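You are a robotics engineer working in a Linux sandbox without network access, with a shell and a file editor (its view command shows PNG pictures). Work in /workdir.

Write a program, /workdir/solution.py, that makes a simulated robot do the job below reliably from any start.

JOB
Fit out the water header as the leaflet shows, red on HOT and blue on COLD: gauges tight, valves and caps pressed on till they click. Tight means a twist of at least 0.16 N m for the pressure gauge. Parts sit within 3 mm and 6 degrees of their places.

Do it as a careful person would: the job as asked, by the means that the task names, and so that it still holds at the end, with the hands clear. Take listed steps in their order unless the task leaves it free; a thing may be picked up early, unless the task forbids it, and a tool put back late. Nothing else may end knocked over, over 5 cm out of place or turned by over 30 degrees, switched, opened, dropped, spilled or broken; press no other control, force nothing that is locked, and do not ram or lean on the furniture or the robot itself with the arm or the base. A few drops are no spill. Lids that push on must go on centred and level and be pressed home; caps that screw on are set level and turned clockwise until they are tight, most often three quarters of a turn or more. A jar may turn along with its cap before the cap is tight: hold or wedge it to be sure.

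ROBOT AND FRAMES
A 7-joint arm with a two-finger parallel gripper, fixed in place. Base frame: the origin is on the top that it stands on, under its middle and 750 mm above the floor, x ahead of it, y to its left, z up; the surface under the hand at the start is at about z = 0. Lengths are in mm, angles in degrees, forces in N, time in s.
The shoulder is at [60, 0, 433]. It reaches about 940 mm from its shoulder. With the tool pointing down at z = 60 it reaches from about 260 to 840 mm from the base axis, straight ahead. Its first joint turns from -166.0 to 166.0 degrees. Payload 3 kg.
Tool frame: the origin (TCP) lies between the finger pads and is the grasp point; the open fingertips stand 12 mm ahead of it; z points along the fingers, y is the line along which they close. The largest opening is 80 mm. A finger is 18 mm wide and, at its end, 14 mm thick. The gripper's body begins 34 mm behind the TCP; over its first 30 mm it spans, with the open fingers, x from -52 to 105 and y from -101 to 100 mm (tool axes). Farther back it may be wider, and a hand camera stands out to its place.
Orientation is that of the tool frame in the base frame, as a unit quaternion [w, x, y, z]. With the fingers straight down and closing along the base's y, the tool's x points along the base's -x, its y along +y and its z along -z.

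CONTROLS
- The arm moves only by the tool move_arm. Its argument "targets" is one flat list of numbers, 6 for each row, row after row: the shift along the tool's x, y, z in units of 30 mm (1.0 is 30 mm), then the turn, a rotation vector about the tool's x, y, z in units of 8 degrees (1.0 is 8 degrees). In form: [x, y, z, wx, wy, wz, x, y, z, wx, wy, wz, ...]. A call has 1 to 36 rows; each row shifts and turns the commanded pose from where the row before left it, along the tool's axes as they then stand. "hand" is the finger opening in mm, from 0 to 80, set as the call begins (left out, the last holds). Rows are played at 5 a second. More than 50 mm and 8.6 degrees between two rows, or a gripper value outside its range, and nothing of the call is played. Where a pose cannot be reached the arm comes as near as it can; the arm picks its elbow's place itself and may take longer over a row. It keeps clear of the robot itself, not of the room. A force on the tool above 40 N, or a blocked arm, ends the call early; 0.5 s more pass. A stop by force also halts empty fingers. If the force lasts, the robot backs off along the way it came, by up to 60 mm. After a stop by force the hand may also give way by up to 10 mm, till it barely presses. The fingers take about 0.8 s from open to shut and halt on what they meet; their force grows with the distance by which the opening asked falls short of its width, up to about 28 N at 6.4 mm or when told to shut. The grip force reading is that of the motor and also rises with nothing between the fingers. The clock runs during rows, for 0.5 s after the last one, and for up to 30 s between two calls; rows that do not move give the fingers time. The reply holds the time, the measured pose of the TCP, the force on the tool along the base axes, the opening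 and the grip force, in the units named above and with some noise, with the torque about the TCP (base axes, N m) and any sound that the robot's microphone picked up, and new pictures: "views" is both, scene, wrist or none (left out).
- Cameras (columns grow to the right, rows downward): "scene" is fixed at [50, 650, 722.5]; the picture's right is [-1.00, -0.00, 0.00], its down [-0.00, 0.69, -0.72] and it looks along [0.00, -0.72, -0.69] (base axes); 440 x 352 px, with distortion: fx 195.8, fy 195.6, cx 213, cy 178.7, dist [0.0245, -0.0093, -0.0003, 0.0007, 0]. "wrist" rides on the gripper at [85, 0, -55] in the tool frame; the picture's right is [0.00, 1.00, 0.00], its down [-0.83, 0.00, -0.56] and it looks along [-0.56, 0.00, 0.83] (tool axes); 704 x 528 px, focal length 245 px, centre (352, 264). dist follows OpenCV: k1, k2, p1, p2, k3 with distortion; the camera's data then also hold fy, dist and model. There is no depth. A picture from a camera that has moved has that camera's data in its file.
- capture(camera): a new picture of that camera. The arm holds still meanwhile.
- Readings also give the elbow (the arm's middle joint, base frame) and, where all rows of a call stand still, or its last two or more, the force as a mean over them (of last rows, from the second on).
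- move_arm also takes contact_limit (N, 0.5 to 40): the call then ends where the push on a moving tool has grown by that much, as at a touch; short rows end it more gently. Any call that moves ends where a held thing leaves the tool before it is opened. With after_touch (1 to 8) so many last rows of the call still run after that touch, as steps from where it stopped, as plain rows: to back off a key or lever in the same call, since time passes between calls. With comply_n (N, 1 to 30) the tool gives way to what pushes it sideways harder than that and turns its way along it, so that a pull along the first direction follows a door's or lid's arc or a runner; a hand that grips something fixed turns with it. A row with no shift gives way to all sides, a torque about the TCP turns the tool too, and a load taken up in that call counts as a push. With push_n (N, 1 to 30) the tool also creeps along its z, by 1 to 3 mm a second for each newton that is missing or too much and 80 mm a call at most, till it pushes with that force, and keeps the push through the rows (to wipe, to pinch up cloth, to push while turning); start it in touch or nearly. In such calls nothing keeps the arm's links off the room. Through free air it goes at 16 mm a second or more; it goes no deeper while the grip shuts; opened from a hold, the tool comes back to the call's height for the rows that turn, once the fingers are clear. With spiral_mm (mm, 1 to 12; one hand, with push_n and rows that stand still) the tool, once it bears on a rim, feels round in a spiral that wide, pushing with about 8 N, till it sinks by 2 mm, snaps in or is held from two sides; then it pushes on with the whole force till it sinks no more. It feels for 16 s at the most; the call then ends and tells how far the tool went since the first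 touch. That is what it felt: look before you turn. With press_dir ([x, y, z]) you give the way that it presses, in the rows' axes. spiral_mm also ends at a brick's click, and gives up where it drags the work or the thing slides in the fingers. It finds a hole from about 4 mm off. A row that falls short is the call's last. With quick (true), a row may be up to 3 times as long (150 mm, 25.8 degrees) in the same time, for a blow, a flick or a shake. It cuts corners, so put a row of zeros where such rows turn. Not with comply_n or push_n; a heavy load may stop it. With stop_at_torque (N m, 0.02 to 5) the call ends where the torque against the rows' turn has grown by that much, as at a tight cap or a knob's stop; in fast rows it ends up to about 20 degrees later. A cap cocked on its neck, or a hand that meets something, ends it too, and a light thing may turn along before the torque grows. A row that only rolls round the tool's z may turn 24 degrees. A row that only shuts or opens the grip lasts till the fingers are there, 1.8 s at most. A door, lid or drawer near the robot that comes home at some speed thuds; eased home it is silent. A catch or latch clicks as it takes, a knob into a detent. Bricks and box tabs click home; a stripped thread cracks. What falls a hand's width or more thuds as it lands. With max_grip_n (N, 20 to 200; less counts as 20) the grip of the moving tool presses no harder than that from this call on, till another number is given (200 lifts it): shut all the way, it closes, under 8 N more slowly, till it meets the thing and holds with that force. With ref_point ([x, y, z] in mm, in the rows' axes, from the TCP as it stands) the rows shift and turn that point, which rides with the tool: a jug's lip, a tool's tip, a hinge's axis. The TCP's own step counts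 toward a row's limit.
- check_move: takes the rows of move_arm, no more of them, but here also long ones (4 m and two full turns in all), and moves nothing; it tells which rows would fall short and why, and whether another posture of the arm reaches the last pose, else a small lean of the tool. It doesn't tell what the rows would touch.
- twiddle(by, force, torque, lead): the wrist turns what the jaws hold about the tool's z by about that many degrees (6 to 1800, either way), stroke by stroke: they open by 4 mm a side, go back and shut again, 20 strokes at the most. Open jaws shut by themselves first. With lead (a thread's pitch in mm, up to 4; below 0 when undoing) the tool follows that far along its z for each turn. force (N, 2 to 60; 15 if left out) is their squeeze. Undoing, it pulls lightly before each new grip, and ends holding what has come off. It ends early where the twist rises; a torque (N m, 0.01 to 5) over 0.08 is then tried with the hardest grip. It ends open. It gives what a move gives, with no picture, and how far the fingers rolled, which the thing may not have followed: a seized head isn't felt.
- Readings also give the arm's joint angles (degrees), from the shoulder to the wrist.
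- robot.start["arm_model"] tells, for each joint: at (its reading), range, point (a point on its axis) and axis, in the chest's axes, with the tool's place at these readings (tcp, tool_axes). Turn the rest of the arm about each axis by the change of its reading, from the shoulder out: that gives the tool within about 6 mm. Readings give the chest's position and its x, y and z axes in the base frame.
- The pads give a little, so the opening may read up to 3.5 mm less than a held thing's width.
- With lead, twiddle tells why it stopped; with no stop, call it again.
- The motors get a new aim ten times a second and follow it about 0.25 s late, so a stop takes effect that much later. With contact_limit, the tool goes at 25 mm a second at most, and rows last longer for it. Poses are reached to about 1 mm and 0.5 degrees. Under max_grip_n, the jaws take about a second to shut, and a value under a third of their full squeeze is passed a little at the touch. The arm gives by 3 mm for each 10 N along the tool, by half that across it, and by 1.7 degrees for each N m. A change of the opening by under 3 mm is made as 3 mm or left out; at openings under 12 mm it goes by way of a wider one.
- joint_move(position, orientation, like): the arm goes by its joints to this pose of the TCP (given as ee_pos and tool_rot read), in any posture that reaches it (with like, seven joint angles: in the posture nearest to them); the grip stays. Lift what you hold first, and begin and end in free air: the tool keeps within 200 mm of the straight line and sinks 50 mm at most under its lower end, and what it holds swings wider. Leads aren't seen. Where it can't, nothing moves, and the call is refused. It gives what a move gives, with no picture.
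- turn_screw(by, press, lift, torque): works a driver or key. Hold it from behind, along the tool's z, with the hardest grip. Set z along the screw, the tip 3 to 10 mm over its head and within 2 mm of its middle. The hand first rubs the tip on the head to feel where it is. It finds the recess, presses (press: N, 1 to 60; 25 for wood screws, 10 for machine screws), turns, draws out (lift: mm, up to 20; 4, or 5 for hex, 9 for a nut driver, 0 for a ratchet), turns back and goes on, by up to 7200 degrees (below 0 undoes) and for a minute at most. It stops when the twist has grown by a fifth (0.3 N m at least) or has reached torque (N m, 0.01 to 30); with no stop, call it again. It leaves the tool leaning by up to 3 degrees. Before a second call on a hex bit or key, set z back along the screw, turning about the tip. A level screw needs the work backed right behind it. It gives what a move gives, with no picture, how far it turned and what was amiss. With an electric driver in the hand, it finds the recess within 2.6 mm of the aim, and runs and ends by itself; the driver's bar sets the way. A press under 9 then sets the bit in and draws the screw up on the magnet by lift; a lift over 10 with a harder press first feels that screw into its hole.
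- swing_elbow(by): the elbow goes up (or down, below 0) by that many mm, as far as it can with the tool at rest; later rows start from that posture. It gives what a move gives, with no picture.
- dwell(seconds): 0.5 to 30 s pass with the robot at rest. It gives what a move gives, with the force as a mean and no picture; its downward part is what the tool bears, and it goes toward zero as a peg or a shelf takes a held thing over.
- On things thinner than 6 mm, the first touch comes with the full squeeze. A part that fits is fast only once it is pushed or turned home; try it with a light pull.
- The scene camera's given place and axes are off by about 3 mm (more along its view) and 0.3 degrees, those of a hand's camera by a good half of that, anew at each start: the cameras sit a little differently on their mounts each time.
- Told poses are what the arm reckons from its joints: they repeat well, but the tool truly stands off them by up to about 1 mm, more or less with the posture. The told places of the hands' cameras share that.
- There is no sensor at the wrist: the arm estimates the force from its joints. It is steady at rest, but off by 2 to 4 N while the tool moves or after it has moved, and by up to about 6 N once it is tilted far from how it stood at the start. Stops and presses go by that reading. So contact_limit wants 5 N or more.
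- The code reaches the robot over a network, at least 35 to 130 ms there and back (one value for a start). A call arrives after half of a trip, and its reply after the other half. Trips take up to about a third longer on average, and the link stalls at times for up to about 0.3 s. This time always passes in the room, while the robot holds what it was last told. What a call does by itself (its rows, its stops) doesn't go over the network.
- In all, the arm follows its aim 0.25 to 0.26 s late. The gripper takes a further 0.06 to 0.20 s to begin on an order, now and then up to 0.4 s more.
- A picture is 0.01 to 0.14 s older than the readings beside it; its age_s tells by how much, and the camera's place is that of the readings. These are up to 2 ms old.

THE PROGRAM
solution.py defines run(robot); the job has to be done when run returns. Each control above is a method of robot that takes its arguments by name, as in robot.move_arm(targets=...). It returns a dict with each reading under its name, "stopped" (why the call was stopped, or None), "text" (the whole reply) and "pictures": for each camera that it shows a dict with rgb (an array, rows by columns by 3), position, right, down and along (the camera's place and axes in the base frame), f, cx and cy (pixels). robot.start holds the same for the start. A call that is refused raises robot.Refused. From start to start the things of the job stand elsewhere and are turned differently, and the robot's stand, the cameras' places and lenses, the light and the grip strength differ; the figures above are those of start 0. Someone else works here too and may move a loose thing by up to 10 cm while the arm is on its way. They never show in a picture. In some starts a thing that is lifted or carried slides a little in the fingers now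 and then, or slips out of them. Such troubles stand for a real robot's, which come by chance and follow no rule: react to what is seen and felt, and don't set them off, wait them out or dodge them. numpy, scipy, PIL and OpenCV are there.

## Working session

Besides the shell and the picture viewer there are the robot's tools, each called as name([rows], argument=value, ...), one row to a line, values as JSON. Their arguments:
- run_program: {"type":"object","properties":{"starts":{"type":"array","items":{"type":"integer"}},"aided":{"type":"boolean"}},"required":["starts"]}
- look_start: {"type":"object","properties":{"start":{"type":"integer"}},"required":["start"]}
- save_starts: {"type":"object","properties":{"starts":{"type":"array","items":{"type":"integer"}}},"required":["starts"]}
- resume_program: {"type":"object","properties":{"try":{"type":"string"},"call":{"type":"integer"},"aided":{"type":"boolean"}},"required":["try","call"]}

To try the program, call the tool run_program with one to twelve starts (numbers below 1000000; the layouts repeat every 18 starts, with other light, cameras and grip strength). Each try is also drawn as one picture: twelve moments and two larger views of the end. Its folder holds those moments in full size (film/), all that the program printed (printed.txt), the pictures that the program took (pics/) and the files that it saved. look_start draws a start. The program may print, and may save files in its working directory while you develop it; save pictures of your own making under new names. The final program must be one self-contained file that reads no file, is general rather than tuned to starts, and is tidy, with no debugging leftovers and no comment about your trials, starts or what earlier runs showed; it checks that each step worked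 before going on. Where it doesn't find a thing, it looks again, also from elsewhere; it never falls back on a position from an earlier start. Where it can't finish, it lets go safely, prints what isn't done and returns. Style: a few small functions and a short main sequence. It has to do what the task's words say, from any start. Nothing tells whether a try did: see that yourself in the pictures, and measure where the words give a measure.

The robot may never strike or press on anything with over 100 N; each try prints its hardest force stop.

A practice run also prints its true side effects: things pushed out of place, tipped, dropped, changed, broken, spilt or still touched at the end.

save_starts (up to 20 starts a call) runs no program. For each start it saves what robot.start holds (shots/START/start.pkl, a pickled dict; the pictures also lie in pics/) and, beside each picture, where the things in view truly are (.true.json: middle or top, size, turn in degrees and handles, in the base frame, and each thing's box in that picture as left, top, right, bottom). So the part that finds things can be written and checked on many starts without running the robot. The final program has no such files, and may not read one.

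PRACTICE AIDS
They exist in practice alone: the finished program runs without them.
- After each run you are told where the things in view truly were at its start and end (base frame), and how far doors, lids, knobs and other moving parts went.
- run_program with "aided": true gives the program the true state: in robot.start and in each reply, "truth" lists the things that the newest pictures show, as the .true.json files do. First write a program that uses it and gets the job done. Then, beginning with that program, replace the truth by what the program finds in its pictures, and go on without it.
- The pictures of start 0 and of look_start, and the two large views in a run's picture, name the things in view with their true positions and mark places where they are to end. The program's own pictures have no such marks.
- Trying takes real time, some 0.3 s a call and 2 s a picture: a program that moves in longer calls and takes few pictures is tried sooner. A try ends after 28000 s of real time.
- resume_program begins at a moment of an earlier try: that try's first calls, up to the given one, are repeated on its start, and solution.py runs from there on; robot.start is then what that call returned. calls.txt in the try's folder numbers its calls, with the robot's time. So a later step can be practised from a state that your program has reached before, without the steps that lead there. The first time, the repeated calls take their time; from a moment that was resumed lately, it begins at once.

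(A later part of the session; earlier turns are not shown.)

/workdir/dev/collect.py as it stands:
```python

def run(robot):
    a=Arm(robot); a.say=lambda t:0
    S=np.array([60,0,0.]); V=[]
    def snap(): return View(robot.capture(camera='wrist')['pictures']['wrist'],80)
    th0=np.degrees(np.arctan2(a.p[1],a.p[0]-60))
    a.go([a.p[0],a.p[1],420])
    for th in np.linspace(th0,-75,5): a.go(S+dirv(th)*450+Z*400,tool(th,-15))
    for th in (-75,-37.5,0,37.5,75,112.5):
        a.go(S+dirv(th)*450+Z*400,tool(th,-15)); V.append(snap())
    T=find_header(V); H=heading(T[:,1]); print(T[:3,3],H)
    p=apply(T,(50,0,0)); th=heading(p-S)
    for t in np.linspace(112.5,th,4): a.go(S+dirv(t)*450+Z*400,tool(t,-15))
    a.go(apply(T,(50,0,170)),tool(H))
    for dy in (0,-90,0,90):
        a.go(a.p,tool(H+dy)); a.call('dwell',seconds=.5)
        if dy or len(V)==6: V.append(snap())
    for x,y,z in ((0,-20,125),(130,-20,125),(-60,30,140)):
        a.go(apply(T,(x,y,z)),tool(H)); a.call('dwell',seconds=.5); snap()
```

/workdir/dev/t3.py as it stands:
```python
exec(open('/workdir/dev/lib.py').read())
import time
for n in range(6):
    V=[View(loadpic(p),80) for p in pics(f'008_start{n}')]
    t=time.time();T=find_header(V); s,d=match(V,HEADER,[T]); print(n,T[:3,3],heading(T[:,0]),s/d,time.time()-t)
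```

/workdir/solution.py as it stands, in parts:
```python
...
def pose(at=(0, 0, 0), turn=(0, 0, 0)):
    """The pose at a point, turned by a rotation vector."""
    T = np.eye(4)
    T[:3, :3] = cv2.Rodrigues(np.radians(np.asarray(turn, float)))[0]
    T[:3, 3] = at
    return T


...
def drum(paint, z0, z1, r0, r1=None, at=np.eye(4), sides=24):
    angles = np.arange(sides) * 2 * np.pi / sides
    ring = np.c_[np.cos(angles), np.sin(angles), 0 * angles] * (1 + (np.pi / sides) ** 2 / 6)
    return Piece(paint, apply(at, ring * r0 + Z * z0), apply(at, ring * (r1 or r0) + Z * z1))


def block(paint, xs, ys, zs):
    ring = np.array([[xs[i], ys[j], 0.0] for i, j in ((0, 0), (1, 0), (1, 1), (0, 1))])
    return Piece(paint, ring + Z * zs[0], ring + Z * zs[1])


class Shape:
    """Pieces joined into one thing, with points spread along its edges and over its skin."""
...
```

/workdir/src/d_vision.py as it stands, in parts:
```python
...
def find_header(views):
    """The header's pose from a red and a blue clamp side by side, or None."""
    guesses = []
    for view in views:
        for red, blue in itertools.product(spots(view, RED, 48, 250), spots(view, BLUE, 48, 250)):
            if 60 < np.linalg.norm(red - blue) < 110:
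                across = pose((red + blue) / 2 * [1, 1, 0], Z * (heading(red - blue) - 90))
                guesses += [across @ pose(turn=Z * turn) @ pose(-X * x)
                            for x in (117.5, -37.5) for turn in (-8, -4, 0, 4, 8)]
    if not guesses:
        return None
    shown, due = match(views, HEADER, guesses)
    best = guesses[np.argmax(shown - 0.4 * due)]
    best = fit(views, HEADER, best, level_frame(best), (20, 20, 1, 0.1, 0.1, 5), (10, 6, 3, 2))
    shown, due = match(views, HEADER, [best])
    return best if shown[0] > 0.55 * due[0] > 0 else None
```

View /workdir/view/a.png

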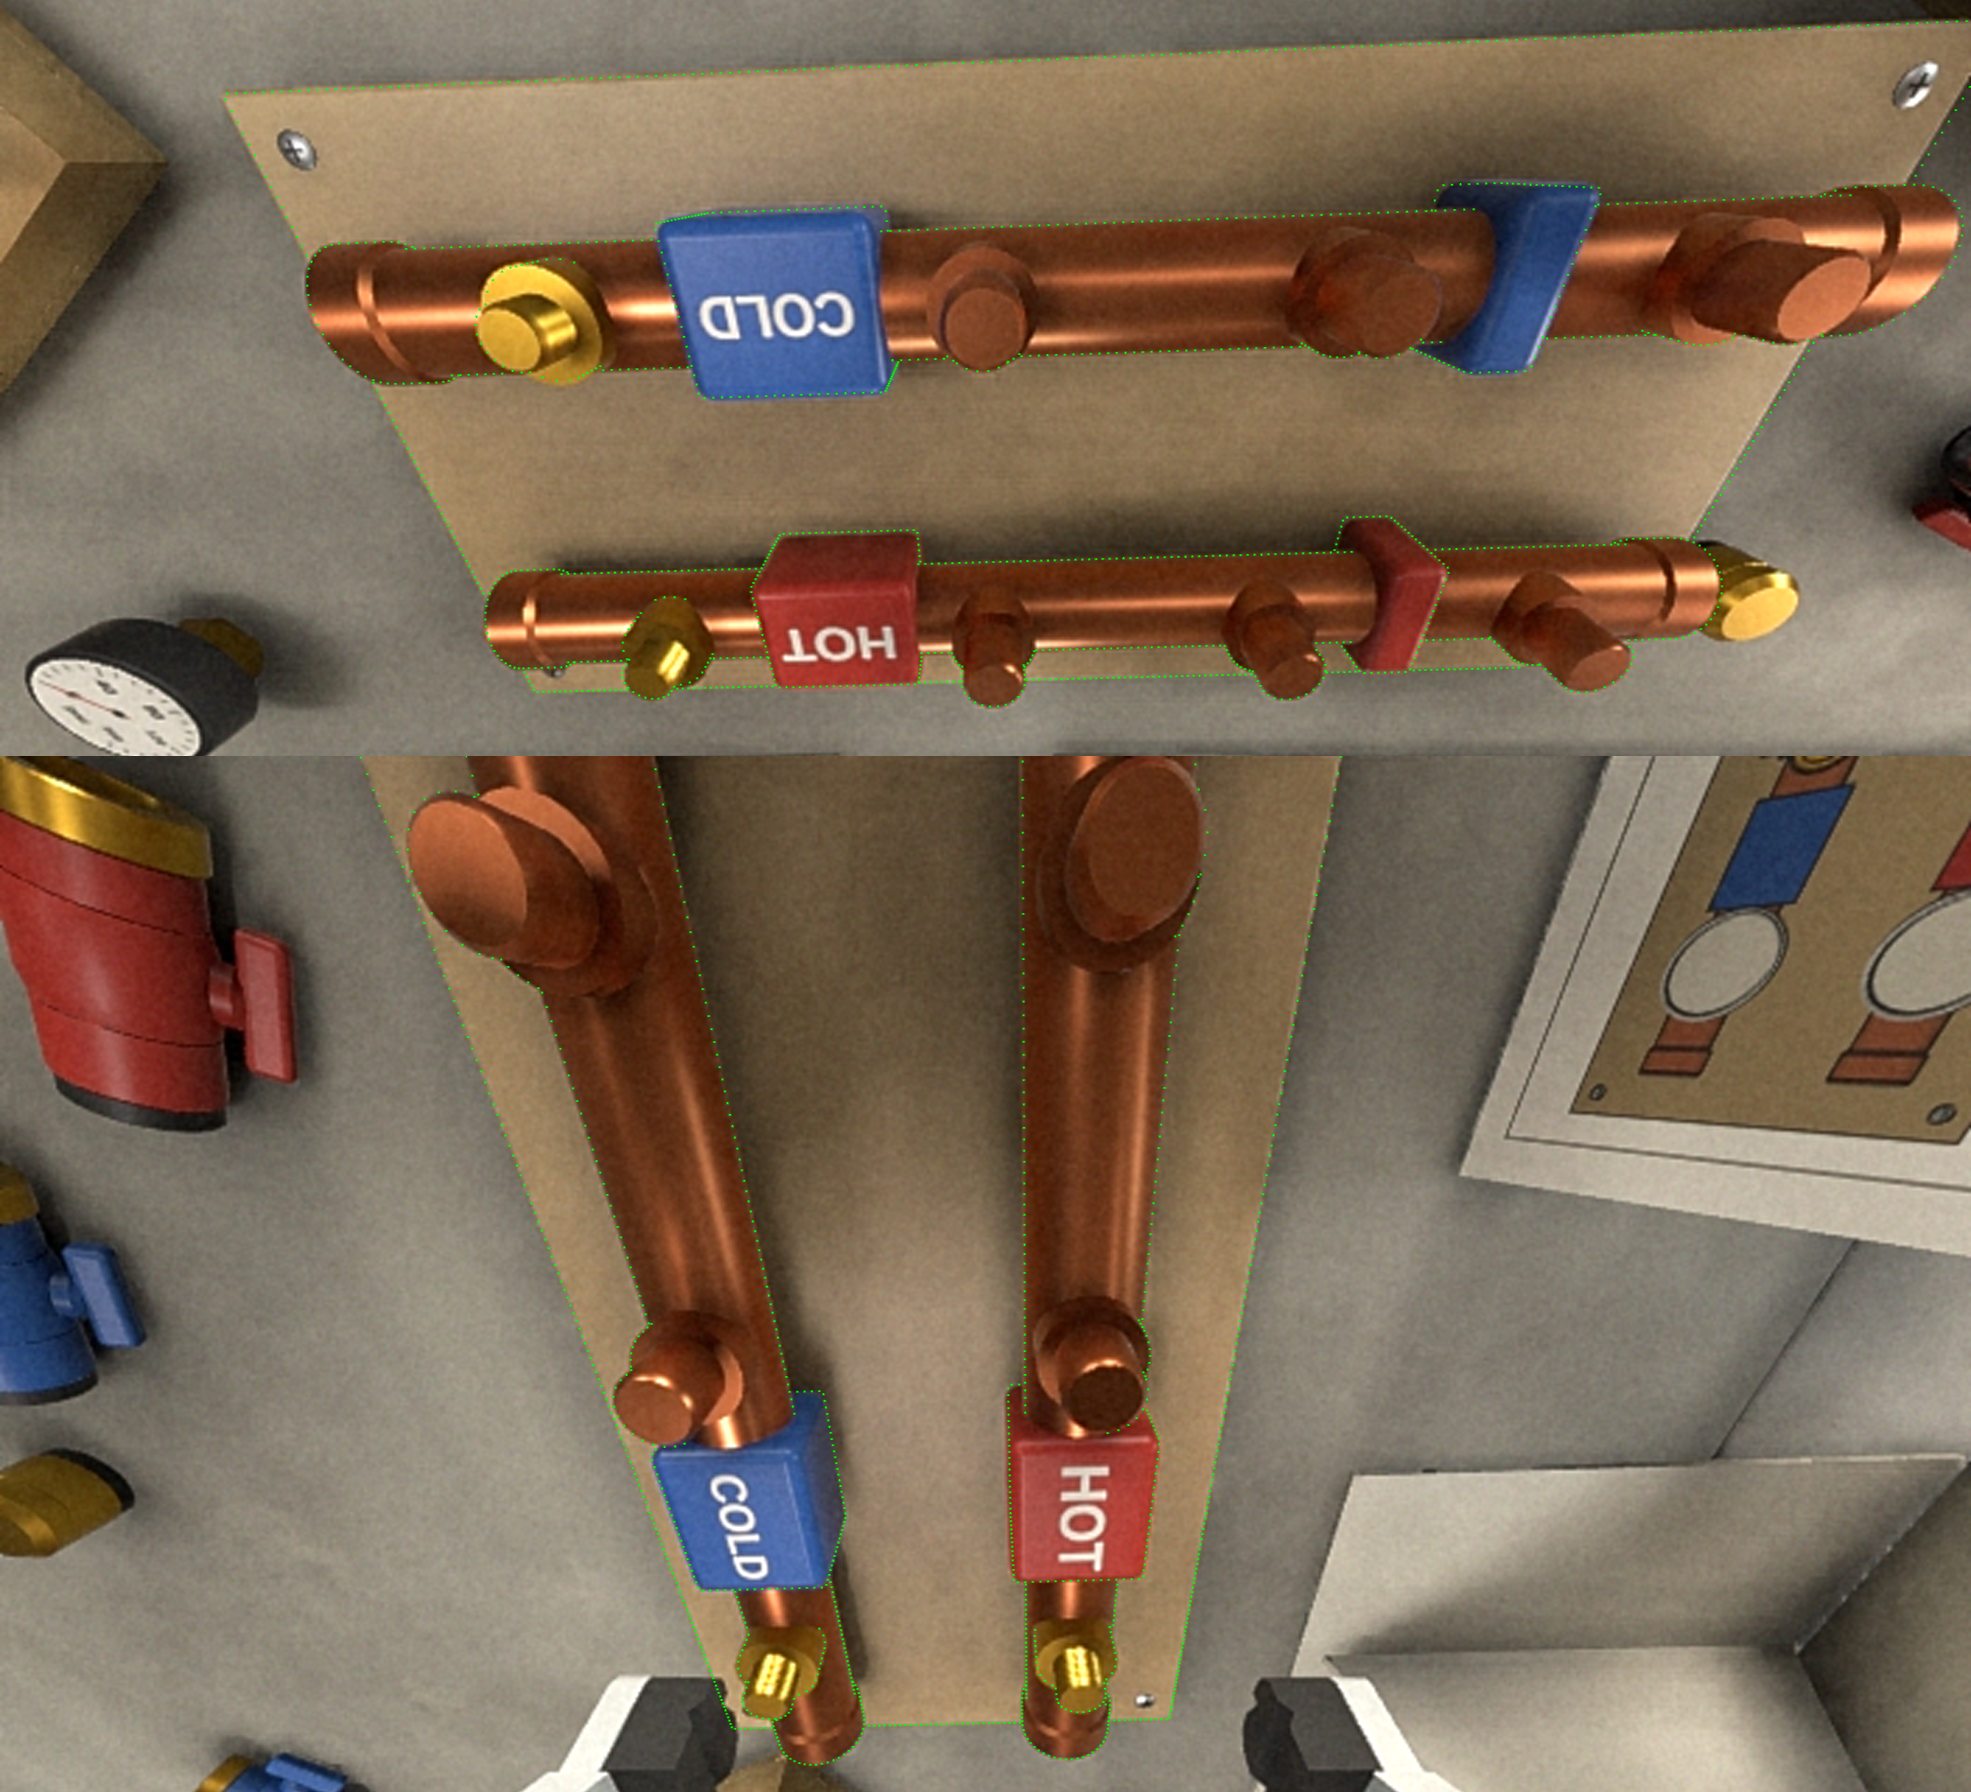

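```bash
cd /workdir; cat > src/c_models.py <<'E'


SPIGOT_TOP, NIPPLE_TOP, NIPPLE_X, SPIGOT_XS = 73.0, 69.0, 165.0, (-75.0, 0.0, 75.0)
ROW_Y = {RED: 42.0, BLUE: -42.0}


def header_pieces(d=dict(x0=-140., x1=239., w=84.5, h=19., r=13.1, zc=37.5, e0=-121., e1=215.6, er=14.6, bw=17., bh=51.8,
                         n0=-44.7, n1=-31., b0=97.2, b1=139., row=42., st=72.5, nt=68.2, el=12., nx=165., sx=75., sr=8., nr=6.5, cr=11.5, ct=55., gr=11., gt=56.)):
    pieces = [block(WOOD, (d['x0'], d['x1']), (-d['w'], d['w']), (0, d['h']))]
    for paint, y in ROW_Y.items():
        y = np.sign(y) * d['row']
        along = pose((0, y, d['zc']), Y * 90)
        pieces += [drum(COPPER, d['e0'], d['e1'], d['r'], at=along), drum(COPPER, d['e0'], d['e0'] + d['el'], d['er'], at=along),
                   drum(COPPER, d['e1'] - d['el'], d['e1'], d['er'], at=along),
                   block(paint, (d['n0'], d['n1']), (y - d['bw'], y + d['bw']), (d['h'], d['bh'])),
                   block(paint, (d['b0'], d['b1']), (y - d['bw'], y + d['bw']), (d['h'], d['bh'])),
                   drum(BRASS, 42, d['gt'], d['gr'], at=pose((d['nx'], y, 0))), drum(BRASS, d['gt'], d['nt'], d['nr'], at=pose((d['nx'], y, 0)))]
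        for x in (-d['sx'], 0, d['sx']):
            pieces += [drum(COPPER, 42, d['ct'], d['cr'], at=pose((x, y, 0))), drum(COPPER, d['ct'], d['st'], d['sr'], at=pose((x, y, 0)))]
    return pieces


HEADER = Shape(header_pieces(), 3, 14)
E
sed -i 's/return best if shown\[0\] > 0.55 \* due\[0\] > 0 else None/return best if shown[0] > 0.4 * due[0] > 0 else None/' src/d_vision.py
python3 dev/t3.py; cat src/*.py dev/base.py dev/collect.py > solution.py
```

```text
0 [418.7  133.79  -0.16] -45.12302464732299 [0.68] 1.3839001655578613
1 [453.3  169.39  -2.94] -45.0479544228066 [0.7] 1.254380226135254
2 [313.31 313.27  -7.59] -44.94828782017891 [0.67] 0.9002819061279297
3 [200.35 441.51  -5.07] -0.024964848964099267 [0.69] 0.9745938777923584
4 [522.64 100.57   0.13] -44.888690463947746 [0.43] 0.9751756191253662
5 [420.37 135.25  -0.53] -45.05341645416271 [0.65] 0.8983664512634277
```

```bash
cd /workdir; ls -la . src dev runs; wc -l src/*.py dev/*.py; cat src/a_base.py src/b_shapes.py src/c_models.py
```

```text
.:
total 60
drwxr-xr-x  9 agent agent  4096 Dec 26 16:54 .
drwxr-xr-x 22 root  root   4096 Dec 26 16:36 ..
drwxr-xr-x  2 agent agent  4096 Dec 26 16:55 dev
drwxr-xr-x  2 agent agent  4096 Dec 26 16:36 pics
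drwxr-xr-x 14 agent agent  4096 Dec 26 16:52 runs
drwxr-xr-x 20 agent agent  4096 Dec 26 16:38 shots
-rw-r--r--  1 agent agent 21330 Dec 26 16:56 solution.py
drwxr-xr-x  2 agent agent  4096 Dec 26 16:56 src
drwxr-xr-x  3 agent agent  4096 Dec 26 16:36 start0
drwxr-xr-x  2 agent agent  4096 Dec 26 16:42 view

dev:
total 52
drwxr-xr-x 2 agent agent 4096 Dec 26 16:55 .
drwxr-xr-x 9 agent agent 4096 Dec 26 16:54 ..
-rw-r--r-- 1 agent agent 2785 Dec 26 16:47 base.py
-rw-r--r-- 1 agent agent  910 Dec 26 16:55 collect.py
-rw-r--r-- 1 agent agent 1056 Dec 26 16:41 g.py
-rw-r--r-- 1 agent agent 1403 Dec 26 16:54 lib.py
-rw-r--r-- 1 agent agent  875 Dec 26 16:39 mont.py
-rw-r--r-- 1 agent agent 3718 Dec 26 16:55 shapefit.py
-rw-r--r-- 1 agent agent  689 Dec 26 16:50 sheet.py
-rw-r--r-- 1 agent agent  714 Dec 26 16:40 t1.py
-rw-r--r-- 1 agent agent  640 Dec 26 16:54 t2.py
-rw-r--r-- 1 agent agent  243 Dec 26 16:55 t3.py
-rw-r--r-- 1 agent agent  735 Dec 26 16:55 t4.py

runs:
total 56
drwxr-xr-x 14 agent agent 4096 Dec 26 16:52 .
drwxr-xr-x  9 agent agent 4096 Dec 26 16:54 ..
drwxr-xr-x  3 agent agent 4096 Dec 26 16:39 002_start1
drwxr-xr-x  4 agent agent 4096 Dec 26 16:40 003_start1
drwxr-xr-x  4 agent agent 4096 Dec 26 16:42 004_start1
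drwxr-xr-x  4 agent agent 4096 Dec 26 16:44 005_start1
drwxr-xr-x  4 agent agent 4096 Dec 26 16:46 006_start1
drwxr-xr-x  4 agent agent 4096 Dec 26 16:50 007_start1
drwxr-xr-x  4 agent agent 4096 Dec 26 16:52 008_start0
drwxr-xr-x  4 agent agent 4096 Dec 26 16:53 008_start1
drwxr-xr-x  4 agent agent 4096 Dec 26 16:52 008_start2
drwxr-xr-x  4 agent agent 4096 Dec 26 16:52 008_start3
drwxr-xr-x  4 agent agent 4096 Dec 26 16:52 008_start4
drwxr-xr-x  4 agent agent 4096 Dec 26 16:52 008_start5

src:
total 36
drwxr-xr-x 2 agent agent 4096 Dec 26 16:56 .
drwxr-xr-x 9 agent agent 4096 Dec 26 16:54 ..
-rw-r--r-- 1 agent agent 1770 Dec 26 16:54 a_base.py
-rw-r--r-- 1 agent agent 4734 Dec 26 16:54 b_shapes.py
-rw-r--r-- 1 agent agent 1397 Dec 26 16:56 c_models.py
-rw-r--r-- 1 agent agent 9734 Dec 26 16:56 d_vision.py
   68 src/a_base.py
   90 src/b_shapes.py
   23 src/c_models.py
  196 src/d_vision.py
   47 dev/base.py
   19 dev/collect.py
   22 dev/g.py
   23 dev/lib.py
   11 dev/mont.py
   59 dev/shapefit.py
   11 dev/sheet.py
   18 dev/t1.py
   11 dev/t2.py
    5 dev/t3.py
    9 dev/t4.py
  612 total
"""Fit out the water header: gauges, valves, pipe stubs and test caps, in the leaflet's order.

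Lengths are mm, angles degrees. Poses are 4x4 matrices in the base frame. A part's own z runs
from its foot to its top; a valve's lever points along its own x.
"""
import itertools

import cv2
import numpy as np
from scipy.optimize import least_squares
from scipy.spatial.transform import Rotation

X, Y, Z = np.eye(3)


# ---------------------------------------------------------------- geometry

def pose(at=(0, 0, 0), turn=(0, 0, 0)):
    """The pose at a point, turned by a rotation vector."""
    T = np.eye(4)
    T[:3, :3] = cv2.Rodrigues(np.radians(np.asarray(turn, float)))[0]
    T[:3, 3] = at
    return T


def inverse(T):
    out = np.eye(4)
    out[:3, :3] = T[:3, :3].T
    out[:3, 3] = -T[:3, 3] @ T[:3, :3]
    return out


def apply(T, points):
    return np.asarray(points, float) @ T[:3, :3].T + T[:3, 3]


def shifted(T, by):
    return pose(by) @ T


def unit(v):
    return v / np.maximum(np.linalg.norm(v, axis=-1, keepdims=True), 1e-9)


def heading(v):
    return np.degrees(np.arctan2(v[1], v[0]))


def towards(angle):
    return np.array([np.cos(np.radians(angle)), np.sin(np.radians(angle)), 0.0])


def angle_between(a, b):
    return np.degrees(np.arccos(np.clip(unit(a) @ unit(b), -1, 1)))


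def turn_between(A, B):
    """The rotation vector, in A's axes, that turns A into B."""
    return Rotation.from_matrix(A[:3, :3].T @ B[:3, :3]).as_rotvec(degrees=True)


def wrapped(angle):
    return (angle + 180) % 360 - 180


def hand_pose(at, yaw, pitch=0.0, roll=0.0):
    """Fingers down, the camera looking towards yaw; pitch swings the fingers that way."""
    return pose(at, Z * yaw) @ pose(turn=X * roll) @ pose(turn=Y * (180 - pitch))


# ---------------------------------------------------------------- shapes

PAINTS = RED, BLUE, BRASS, COPPER, WOOD, BLACK, WHITE = range(7)
NOTHING = -1


class Piece:
    """A convex solid of one paint between two polygons."""

    def __init__(self, paint, foot, top):
        self.paint, n = paint, len(foot)
        self.corners = np.vstack([foot, top])
        self.middle = self.corners.mean(0)
        self.radius = np.linalg.norm(self.corners - self.middle, axis=1).max()
        after = np.roll(np.arange(n), -1)
        end = unit(np.cross(top[1] - top[0], top[2] - top[1]))
        self.normals = np.vstack([unit(np.cross(foot[after] - foot, top - foot)), -end, end])
        self.offsets = (self.normals * np.vstack([foot, foot[:1], top[:1]])).sum(1)
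        self.edges = [edge for i, j in enumerate(after) for edge in
                      ((foot[i], foot[j], i, n), (top[i], top[j], i, n + 1), (foot[j], top[j], i, j))]
        self.faces = [(foot[i], foot[j], top[j], top[i]) for i, j in enumerate(after)]
        for ring in (foot, top):
            self.faces += [(ring[i], ring[j], ring.mean(0), ring.mean(0)) for i, j in enumerate(after)]
        self.face_normals = self.normals[np.r_[0:n, [n] * n, [n + 1] * n]]


def drum(paint, z0, z1, r0, r1=None, at=np.eye(4), sides=24):
    angles = np.arange(sides) * 2 * np.pi / sides
    ring = np.c_[np.cos(angles), np.sin(angles), 0 * angles] * (1 + (np.pi / sides) ** 2 / 6)
    return Piece(paint, apply(at, ring * r0 + Z * z0), apply(at, ring * (r1 or r0) + Z * z1))


def block(paint, xs, ys, zs):
    ring = np.array([[xs[i], ys[j], 0.0] for i, j in ((0, 0), (1, 0), (1, 1), (0, 1))])
    return Piece(paint, ring + Z * zs[0], ring + Z * zs[1])


class Shape:
    """Pieces joined into one thing, with points spread along its edges and over its skin."""

    def __init__(self, pieces, edge_step=1.5, skin_step=4.0):
        self.pieces = pieces
        edges, skin = [], []
        for piece in pieces:
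            for a, b, i, j in piece.edges:
                n = max(1, round(np.linalg.norm(b - a) / edge_step))
                edges += [np.r_[a + (b - a) * t, unit(b - a), piece.normals[i], piece.normals[j],
                                piece.middle, piece.paint] for t in (np.arange(n) + 0.5) / n]
            for (a, b, c, d), normal in zip(piece.faces, piece.face_normals):
                area = np.linalg.norm(np.cross(c - a, d - b)) / 2
                m, n = (max(1, round(np.linalg.norm(side) / skin_step)) for side in (b - a, d - a))
                for s, t in itertools.product((np.arange(m) + 0.5) / m, (np.arange(n) + 0.5) / n):
                    point = (a + (b - a) * s) * (1 - t) + (d + (c - d) * s) * t
                    share = area / (m * n) * (2 * (1 - t) if (c == d).all() else 1)
                    skin.append(np.r_[point, normal, share, piece.paint])
        self.edges, skin = np.array(edges), np.array(skin)
        self.skin = skin[~self.contains(skin[:, :3] + 0.3 * skin[:, 3:6])]

    def contains(self, points):
        return np.any([(points @ p.normals.T < p.offsets).all(1) for p in self.pieces], axis=0)

    def cast(self, eye, points):
        """Paint first met by the rays from eye through points, and where (1 at the point)."""
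        rays = points - eye
        paint, reach = np.full(len(rays), NOTHING), np.full(len(rays), np.inf)
        for p in self.pieces:
            near = np.linalg.norm(np.cross(unit(rays), p.middle - eye), axis=1) < p.radius
            near = np.flatnonzero(near)
            slope = rays[near] @ p.normals.T + 1e-12
            t = (p.offsets - p.normals @ eye) / slope
            enter, leave = np.where(slope < 0, t, 0).max(1), np.where(slope > 0, t, np.inf).min(1)
            hit = (enter < leave) & (enter < reach[near])
            paint[near[hit]], reach[near[hit]] = p.paint, enter[hit]
        return paint, reach

    def outline(self, eye, focal):
        """Seen borders between paints: points, outward directions, inner and outer paints."""
        sight = self.edges[:, :3] - eye
        e = self.edges[(sight * self.edges[:, 6:9]).sum(1) * (sight * self.edges[:, 9:12]).sum(1) < 0]
        points, paint = e[:, :3], e[:, 15].astype(int)
        out = unit(np.cross(e[:, 3:6], points - eye))
        out *= np.sign((out * (points - e[:, 12:15])).sum(1, keepdims=True))
        far = np.linalg.norm(points - eye, axis=1)
        pixel = out * far[:, None] / focal
        _, reach = self.cast(eye, points + 0.1 * pixel)
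        inner, outer = self.cast(eye, points - pixel)[0], self.cast(eye, points + 1.5 * pixel)[0]
        seen = (inner == paint) & (outer != paint) & ((1 - reach) * far < 1.0)
        return points[seen], out[seen], paint[seen], outer[seen]


SPIGOT_TOP, NIPPLE_TOP, NIPPLE_X, SPIGOT_XS = 73.0, 69.0, 165.0, (-75.0, 0.0, 75.0)
ROW_Y = {RED: 42.0, BLUE: -42.0}


def header_pieces(d=dict(x0=-140., x1=239., w=84.5, h=19., r=13.1, zc=37.5, e0=-121., e1=215.6, er=14.6, bw=17., bh=51.8,
                         n0=-44.7, n1=-31., b0=97.2, b1=139., row=42., st=72.5, nt=68.2, el=12., nx=165., sx=75., sr=8., nr=6.5, cr=11.5, ct=55., gr=11., gt=56.)):
    pieces = [block(WOOD, (d['x0'], d['x1']), (-d['w'], d['w']), (0, d['h']))]
    for paint, y in ROW_Y.items():
        y = np.sign(y) * d['row']
        along = pose((0, y, d['zc']), Y * 90)
        pieces += [drum(COPPER, d['e0'], d['e1'], d['r'], at=along), drum(COPPER, d['e0'], d['e0'] + d['el'], d['er'], at=along),
                   drum(COPPER, d['e1'] - d['el'], d['e1'], d['er'], at=along),
                   block(paint, (d['n0'], d['n1']), (y - d['bw'], y + d['bw']), (d['h'], d['bh'])),
                   block(paint, (d['b0'], d['b1']), (y - d['bw'], y + d['bw']), (d['h'], d['bh'])),
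                   drum(BRASS, 42, d['gt'], d['gr'], at=pose((d['nx'], y, 0))), drum(BRASS, d['gt'], d['nt'], d['nr'], at=pose((d['nx'], y, 0)))]
        for x in (-d['sx'], 0, d['sx']):
            pieces += [drum(COPPER, 42, d['ct'], d['cr'], at=pose((x, y, 0))), drum(COPPER, d['ct'], d['st'], d['sr'], at=pose((x, y, 0)))]
    return pieces


HEADER = Shape(header_pieces(), 3, 14)
```

```bash
cd /workdir; cat src/d_vision.py dev/base.py dev/collect.py
```

```text
# ---------------------------------------------------------------- seeing

CAMERA_IN_TOOL = pose((85, 0, -55)) @ pose(turn=-Y * 34.22) @ pose(turn=Z * 90)
PAD_Z = 3.7


def ramp(value, zero, one):
    return np.clip((value - zero) / (one - zero), 0, 1)


def paint_maps(rgb):
    """How much each pixel looks like each paint, from 0 to 1."""
    hue, sat, val = cv2.split(cv2.cvtColor(cv2.GaussianBlur(rgb, (0, 0), 0.7), cv2.COLOR_RGB2HSV))
    hue = (hue + 60) % 360 - 60
    lit = ramp(val, 0.04, 0.10)
    around = cv2.resize(cv2.medianBlur((val[::4, ::4] * 255).astype(np.uint8), 41), val.shape[::-1]) / 255

    def band(low, high, soft):
        return ramp(hue, low - soft, low + soft) * ramp(hue, high + soft, high - soft) * lit

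    grey = ramp(sat, 0.45, 0.3)
    return np.float32([band(-25, 11, 3) * ramp(sat, 0.3, 0.55), band(195, 250, 10) * ramp(sat, 0.15, 0.4),
                       band(31, 65, 3) * ramp(sat, 0.52, 0.68), band(11, 28, 3) * ramp(sat, 0.5, 0.62),
                       band(24, 50, 3) * ramp(sat, 0.22, 0.32) * ramp(sat, 0.68, 0.56),
                       ramp(val / (around + 0.01), 0.8, 0.5) * np.maximum(grey, ramp(val, 0.16, 0.1)),
                       ramp(val / (around + 0.01), 0.9, 1.25) * ramp(sat, 0.3, 0.18)])


def finger_pieces(gap):
    """The pads, the fingers and the face of the gripper's body, in the tool frame."""
    def level(side, x, y0, y1, z):
        y0, y1 = sorted((side * (gap / 2 + y0), side * (gap / 2 + y1)))
        return np.array([[-x, y0, z], [x, y0, z], [x, y1, z], [-x, y1, z]], float)

    pieces = [block(WHITE, (-24, 24), (-101, 101), (-64, -34))]
    for side in (-1, 1):
        pieces += [Piece(BLACK, level(side, 9, 0, 8, -5), level(side, 9, 0, 8, 12)),
                   Piece(WHITE, level(side, 9, 8, 14, -5), level(side, 9, 8, 14, 12)),
                   Piece(WHITE, level(side, 10.5, 16, 26.5, -25), level(side, 9, 7, 15, -5)),
                   Piece(WHITE, level(side, 10.5, 9, 26.5, -36), level(side, 10.5, 9, 26.5, -25))]
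    return pieces


class View:
    """One picture of the hand's camera; mount is that camera's offset from its told place."""

    def __init__(self, picture, gap, mount=np.eye(4)):
        self.rgb = picture["rgb"].astype(np.float32) / 255
        self.focal, self.centre = picture["f"], np.array([picture["cx"], picture["cy"]]) - 0.5
        self.told = pose(picture["position"])
        self.told[:3, :3] = Rotation.from_matrix(
            np.c_[picture["right"], picture["down"], picture["along"]]).as_matrix()
        self.tool, self.gap = self.told @ inverse(CAMERA_IN_TOOL), gap
        self.paints = paint_maps(self.rgb)
        self.set_mount(mount)

    def set_mount(self, mount):
        self.camera = self.told @ mount
        hand = np.zeros(self.rgb.shape[:2], np.uint8)
        for piece in finger_pieces(self.gap):
            corners = self.project(apply(self.tool, piece.corners)).round().astype(np.int32)
            cv2.fillConvexPoly(hand, cv2.convexHull(corners), 1)
        hand[[0, -1]] = hand[:, [0, -1]] = 1
        self.clear = 1 - cv2.dilate(hand, np.ones((7, 7))).astype(np.float32)

    def project(self, points, camera=None):
        p = apply(inverse(self.camera if camera is None else camera), points)
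        return self.centre + self.focal * p[..., :2] / np.maximum(p[..., 2:], 1.0)

    def on_level(self, pixels, z):
        """Where the rays through pixels come down to a height."""
        pixels = (np.asarray(pixels, float) - self.centre) / self.focal
        rays = pixels @ self.camera[:3, :2].T + self.camera[:3, 2]
        return self.camera[:3, 3] + rays * (z - self.camera[2, 3]) / np.minimum(rays[..., 2:], -1e-3)


def sample(image, pixels):
    """The image's values at pixels (rows by columns by 2); zero outside."""
    return cv2.remap(image, np.clip(pixels, -9, 9999).astype(np.float32), None, cv2.INTER_LINEAR)


def sample_paints(view, paints, pixels):
    out = np.zeros(pixels.shape[:2], np.float32)
    for paint in set(paints) - {NOTHING}:
        out[paints == paint] = sample(view.paints[paint], pixels[paints == paint])
    return out


def find_borders(view, shape, T, reach, clear=None):
    """Seek the shape's borders within reach pixels of where pose T puts them."""
    points, out, inner, outer = shape.outline(apply(inverse(T), view.camera[:3, 3]), view.focal)
    pixels = view.project(apply(T, points))
    seen = sample(view.clear if clear is None else clear, pixels[None])[0] > 0.99
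    points, out, inner, outer, pixels = (a[seen] for a in (points, out, inner, outer, pixels))
    if not len(points):
        return points, pixels, pixels, np.zeros(0)
    normal = unit(view.project(apply(T, points + 0.1 * out)) - pixels)
    along = np.cross(out, points - apply(inverse(T), view.camera[:3, 3]))
    along = unit(view.project(apply(T, points + 0.1 * unit(along))) - pixels)
    normal = unit(normal - along * (normal * along).sum(1, keepdims=True))
    steps = np.arange(-2 * reach - 6, 2 * reach + 7) / 2
    line = pixels[:, None] + normal[:, None] * steps[None, :, None]
    colour = sum(sample(view.rgb, line + along[:, None] * k) for k in (-1, 0, 1)) / 3
    change = np.zeros(line.shape[:2])
    change[:, 1:-1] = np.linalg.norm(colour[:, 2:] - colour[:, :-2], axis=2)
    own, other = sample_paints(view, inner, line), sample_paints(view, outer, line)
    likely = np.roll(own, 4, 1) * (1 - np.roll(own, -4, 1))
    likely *= np.where(outer[:, None] == NOTHING, 1, 0.3 + 0.7 * np.roll(other, -4, 1))
    score = change * likely * np.exp(-0.5 * (steps / reach) ** 2) * (abs(steps) <= reach)
    rows, best = np.arange(len(points))[:, None], score.argmax(1)[:, None]
    near = np.clip(best + np.arange(-2, 3), 0, len(steps) - 1)
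    near = np.clip(near[rows, change[rows, near].argmax(1)[:, None]] + np.arange(-3, 4), 0, len(steps) - 1)
    peak = np.maximum(change[rows, near] - 0.5 * change[rows, near].max(1, keepdims=True), 0) + 1e-9
    found = pixels + normal * ((peak * steps[near]).sum(1) / peak.sum(1))[:, None]
    return points, found, normal, ramp(score.max(1), 0.008, 0.04)


def nudged(T, frame, step):
    """T after a shift and a turn (six numbers) in the axes and about the origin of frame."""
    return frame @ pose(step[:3], step[3:]) @ inverse(frame) @ T


def misfit(view, borders, T, camera=None):
    """Pixels by which the shape at T misses the borders found, weighted, far misses damped."""
    points, found, normal, weight = borders
    miss = ((view.project(apply(T, points), camera) - found) * normal).sum(1)
    return np.sqrt(weight) * miss


def damped(miss, scale):
    return np.sign(miss) * scale * np.sqrt(np.log1p((miss / scale) ** 2))


def fit(views, shape, guess, frame, slack, reaches=(8, 4, 2, 2)):
    """Move guess by about slack at most, in frame's axes, until its borders lie on those seen."""
    step, slack = np.zeros(6), np.array(slack, float)
    for reach in reaches:
        borders = [find_borders(view, shape, nudged(guess, frame, step * slack), reach) for view in views]

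        def residuals(s):
            T = nudged(guess, frame, s * slack)
            return np.concatenate([damped(misfit(v, b, T), reach / 4) for v, b in zip(views, borders)] + [s])

        step = least_squares(residuals, step, method="lm", diff_step=None, max_nfev=70).x
    return nudged(guess, frame, step * slack)


def match(views, shape, poses):
    """For each pose: the pixels that show the shape's paints, and the pixels that should."""
    skin, poses = shape.skin, np.array(poses)
    points = skin[:, :3] @ poses[:, :3, :3].transpose(0, 2, 1) + poses[:, None, :3, 3]
    normals = skin[:, 3:6] @ poses[:, :3, :3].transpose(0, 2, 1)
    shown, due = np.zeros(len(poses)), np.zeros(len(poses))
    for view in views:
        back = view.camera[:3, 3] - points
        depth = np.maximum(-back @ view.camera[:3, 2], 1)
        pixels = view.project(points).transpose(1, 0, 2)
        area = skin[:, 6] * np.maximum((normals * back).sum(2), 0) * view.focal ** 2 / depth ** 3
        area = area.T * sample(view.clear, pixels) * (depth.T > 20)
        shown += (area * sample_paints(view, skin[:, 7].astype(int), pixels)).sum(0)
        due += area.sum(0)
    return shown, due


def spots(view, paint, z, least):
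    """Middles, at height z, of the patches of a paint that cover at least so many square mm."""
    mask = (view.paints[paint] * view.clear > 0.5).astype(np.uint8)
    _, _, stats, middles = cv2.connectedComponentsWithStats(cv2.morphologyEx(mask, cv2.MORPH_OPEN, np.ones((2, 2))))
    places = view.on_level(middles[1:], z)
    depth = (places - view.camera[:3, 3]) @ view.camera[:3, 2]
    area = stats[1:, cv2.CC_STAT_AREA] * (depth / view.focal) ** 2
    return places[(area > least) & (area < 12000) & (np.linalg.norm(places, axis=1) < 1000)]


def level_frame(T):
    return pose(T[:3, 3])


def find_header(views):
    """The header's pose from a red and a blue clamp side by side, or None."""
    guesses = []
    for view in views:
        for red, blue in itertools.product(spots(view, RED, 48, 250), spots(view, BLUE, 48, 250)):
            if 60 < np.linalg.norm(red - blue) < 110:
                across = pose((red + blue) / 2 * [1, 1, 0], Z * (heading(red - blue) - 90))
                guesses += [across @ pose(turn=Z * turn) @ pose(-X * x)
                            for x in (117.5, -37.5) for turn in (-8, -4, 0, 4, 8)]
    if not guesses:
        return None
    shown, due = match(views, HEADER, guesses)
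    best = guesses[np.argmax(shown - 0.4 * due)]
    best = fit(views, HEADER, best, level_frame(best), (20, 20, 1, 0.1, 0.1, 5), (10, 6, 3, 2))
    shown, due = match(views, HEADER, [best])
    return best if shown[0] > 0.4 * due[0] > 0 else None
import numpy as np, cv2, pickle
from scipy.spatial.transform import Rotation as Rot
np.set_printoptions(precision=2,suppress=True)
CAM=np.array([85,0,-55.]); 
def quat2R(q): return Rot.from_quat([q[1],q[2],q[3],q[0]]).as_matrix()
def R2quat(R):
    q=Rot.from_matrix(R).as_quat(); return [q[3],q[0],q[1],q[2]]
def tool(yaw,pitch=0):
    return Rot.from_euler('z',yaw,degrees=True).as_matrix()@Rot.from_euler('y',-pitch,degrees=True).as_matrix()@np.diag([-1.,1,-1])
def dirv(a): return np.array([np.cos(np.radians(a)),np.sin(np.radians(a)),0])
Z=np.array([0,0,1.])
class Arm:
    def __init__(s,robot):
        s.r=robot; s.last=robot.start; s.sync()
    def sync(s): s.p=np.array(s.last['ee_pos'],float); s.R=quat2R(s.last['tool_rot'])
    def rows(s,p,R,step=45,turn=8):
        rv=Rot.from_matrix(s.R.T@R).as_rotvec(degrees=True)
        n=max(1,int(np.ceil(max(np.linalg.norm(p-s.p)/step,np.linalg.norm(rv)/turn))))
        out=[];Rc=s.R
        for i in range(n):
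            out.append(list(Rc.T@(p-s.p)/n/30)+list(rv/n/8))
            Rc=Rc@Rot.from_rotvec(rv/n,degrees=True).as_matrix()
        return out
    def say(s,tag):
        l=s.last
        print(tag,'t',l['time_s'],'p',l['ee_pos'],'F',l['wrist_force'],'T',l['wrist_torque'],'gap',l['finger_gap'],l['finger_force'],'j',np.round(l['joint angles']).astype(int),(l['stopped'] or '')[:60],{k:v for k,v in l.items() if k not in KNOWN and not k.startswith('stopped in')})
    def go(s,p,R=None,step=45,turn=8,**k):
        p=np.array(p,float); R=s.R if R is None else R
        rows=s.rows(p,R,step,turn)
        while rows:
            part,rows=rows[:36],rows[36:]
            s.last=s.r.move_arm(targets=[float(x) for r in part for x in r],**k)
            if s.last['stopped']: break
        s.sync()
        s.say(f'go err {s.p-p} {np.degrees(Rot.from_matrix(s.R.T@R).magnitude()):.2f}')
        if not s.last['stopped'] and np.linalg.norm(s.p-p)<1.5 and 'push_n' not in k: s.p,s.R=p,R
        return s.last
    def call(s,name,**k):
        s.last=getattr(s.r,name)(**k); s.say(name); (s.sync() if name=='twiddle' or 'push_n' in k else 0); return s.last
    def grip(s,h,**k): return s.call('move_arm',targets=[0]*6,hand=h,**k)
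    def shot(s):
        s.last=s.r.capture(camera='wrist'); return s.last['pictures']['wrist']
    def truth(s,name,near):
        t=s.last['truth']; t=t['things'] if isinstance(t,dict) else t
        for x in t:
            if name in x['name'] and np.linalg.norm(np.array(x['centre'][:2])-near[:2])<50: print('   TRUE',{k:v for k,v in x.items() if k!='box'})
KNOWN={'time_s','ee_pos','tool_rot','wrist_force','wrist_torque','finger_gap','finger_force','joint angles','elbow','chest position','chest axes','stopped','text','pictures','truth',"joints allow a turn about the tool's z of"}

def run(robot):
    a=Arm(robot); a.say=lambda t:0
    S=np.array([60,0,0.]); V=[]
    def snap(): return View(robot.capture(camera='wrist')['pictures']['wrist'],80)
    th0=np.degrees(np.arctan2(a.p[1],a.p[0]-60))
    a.go([a.p[0],a.p[1],420])
    for th in np.linspace(th0,-75,5): a.go(S+dirv(th)*450+Z*400,tool(th,-15))
    for th in (-75,-37.5,0,37.5,75,112.5):
        a.go(S+dirv(th)*450+Z*400,tool(th,-15)); V.append(snap())
    T=find_header(V); H=heading(T[:,1]); print(T[:3,3],H)
    p=apply(T,(50,0,0)); th=heading(p-S)
    for t in np.linspace(112.5,th,4): a.go(S+dirv(t)*450+Z*400,tool(t,-15))
    a.go(apply(T,(50,0,170)),tool(H))
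    for dy in (0,-90,0,90):
        a.go(a.p,tool(H+dy)); a.call('dwell',seconds=.5)
        if dy or len(V)==6: V.append(snap())
    for x,y,z in ((0,-20,125),(130,-20,125),(-60,30,140)):
        a.go(apply(T,(x,y,z)),tool(H)); a.call('dwell',seconds=.5); snap()
```

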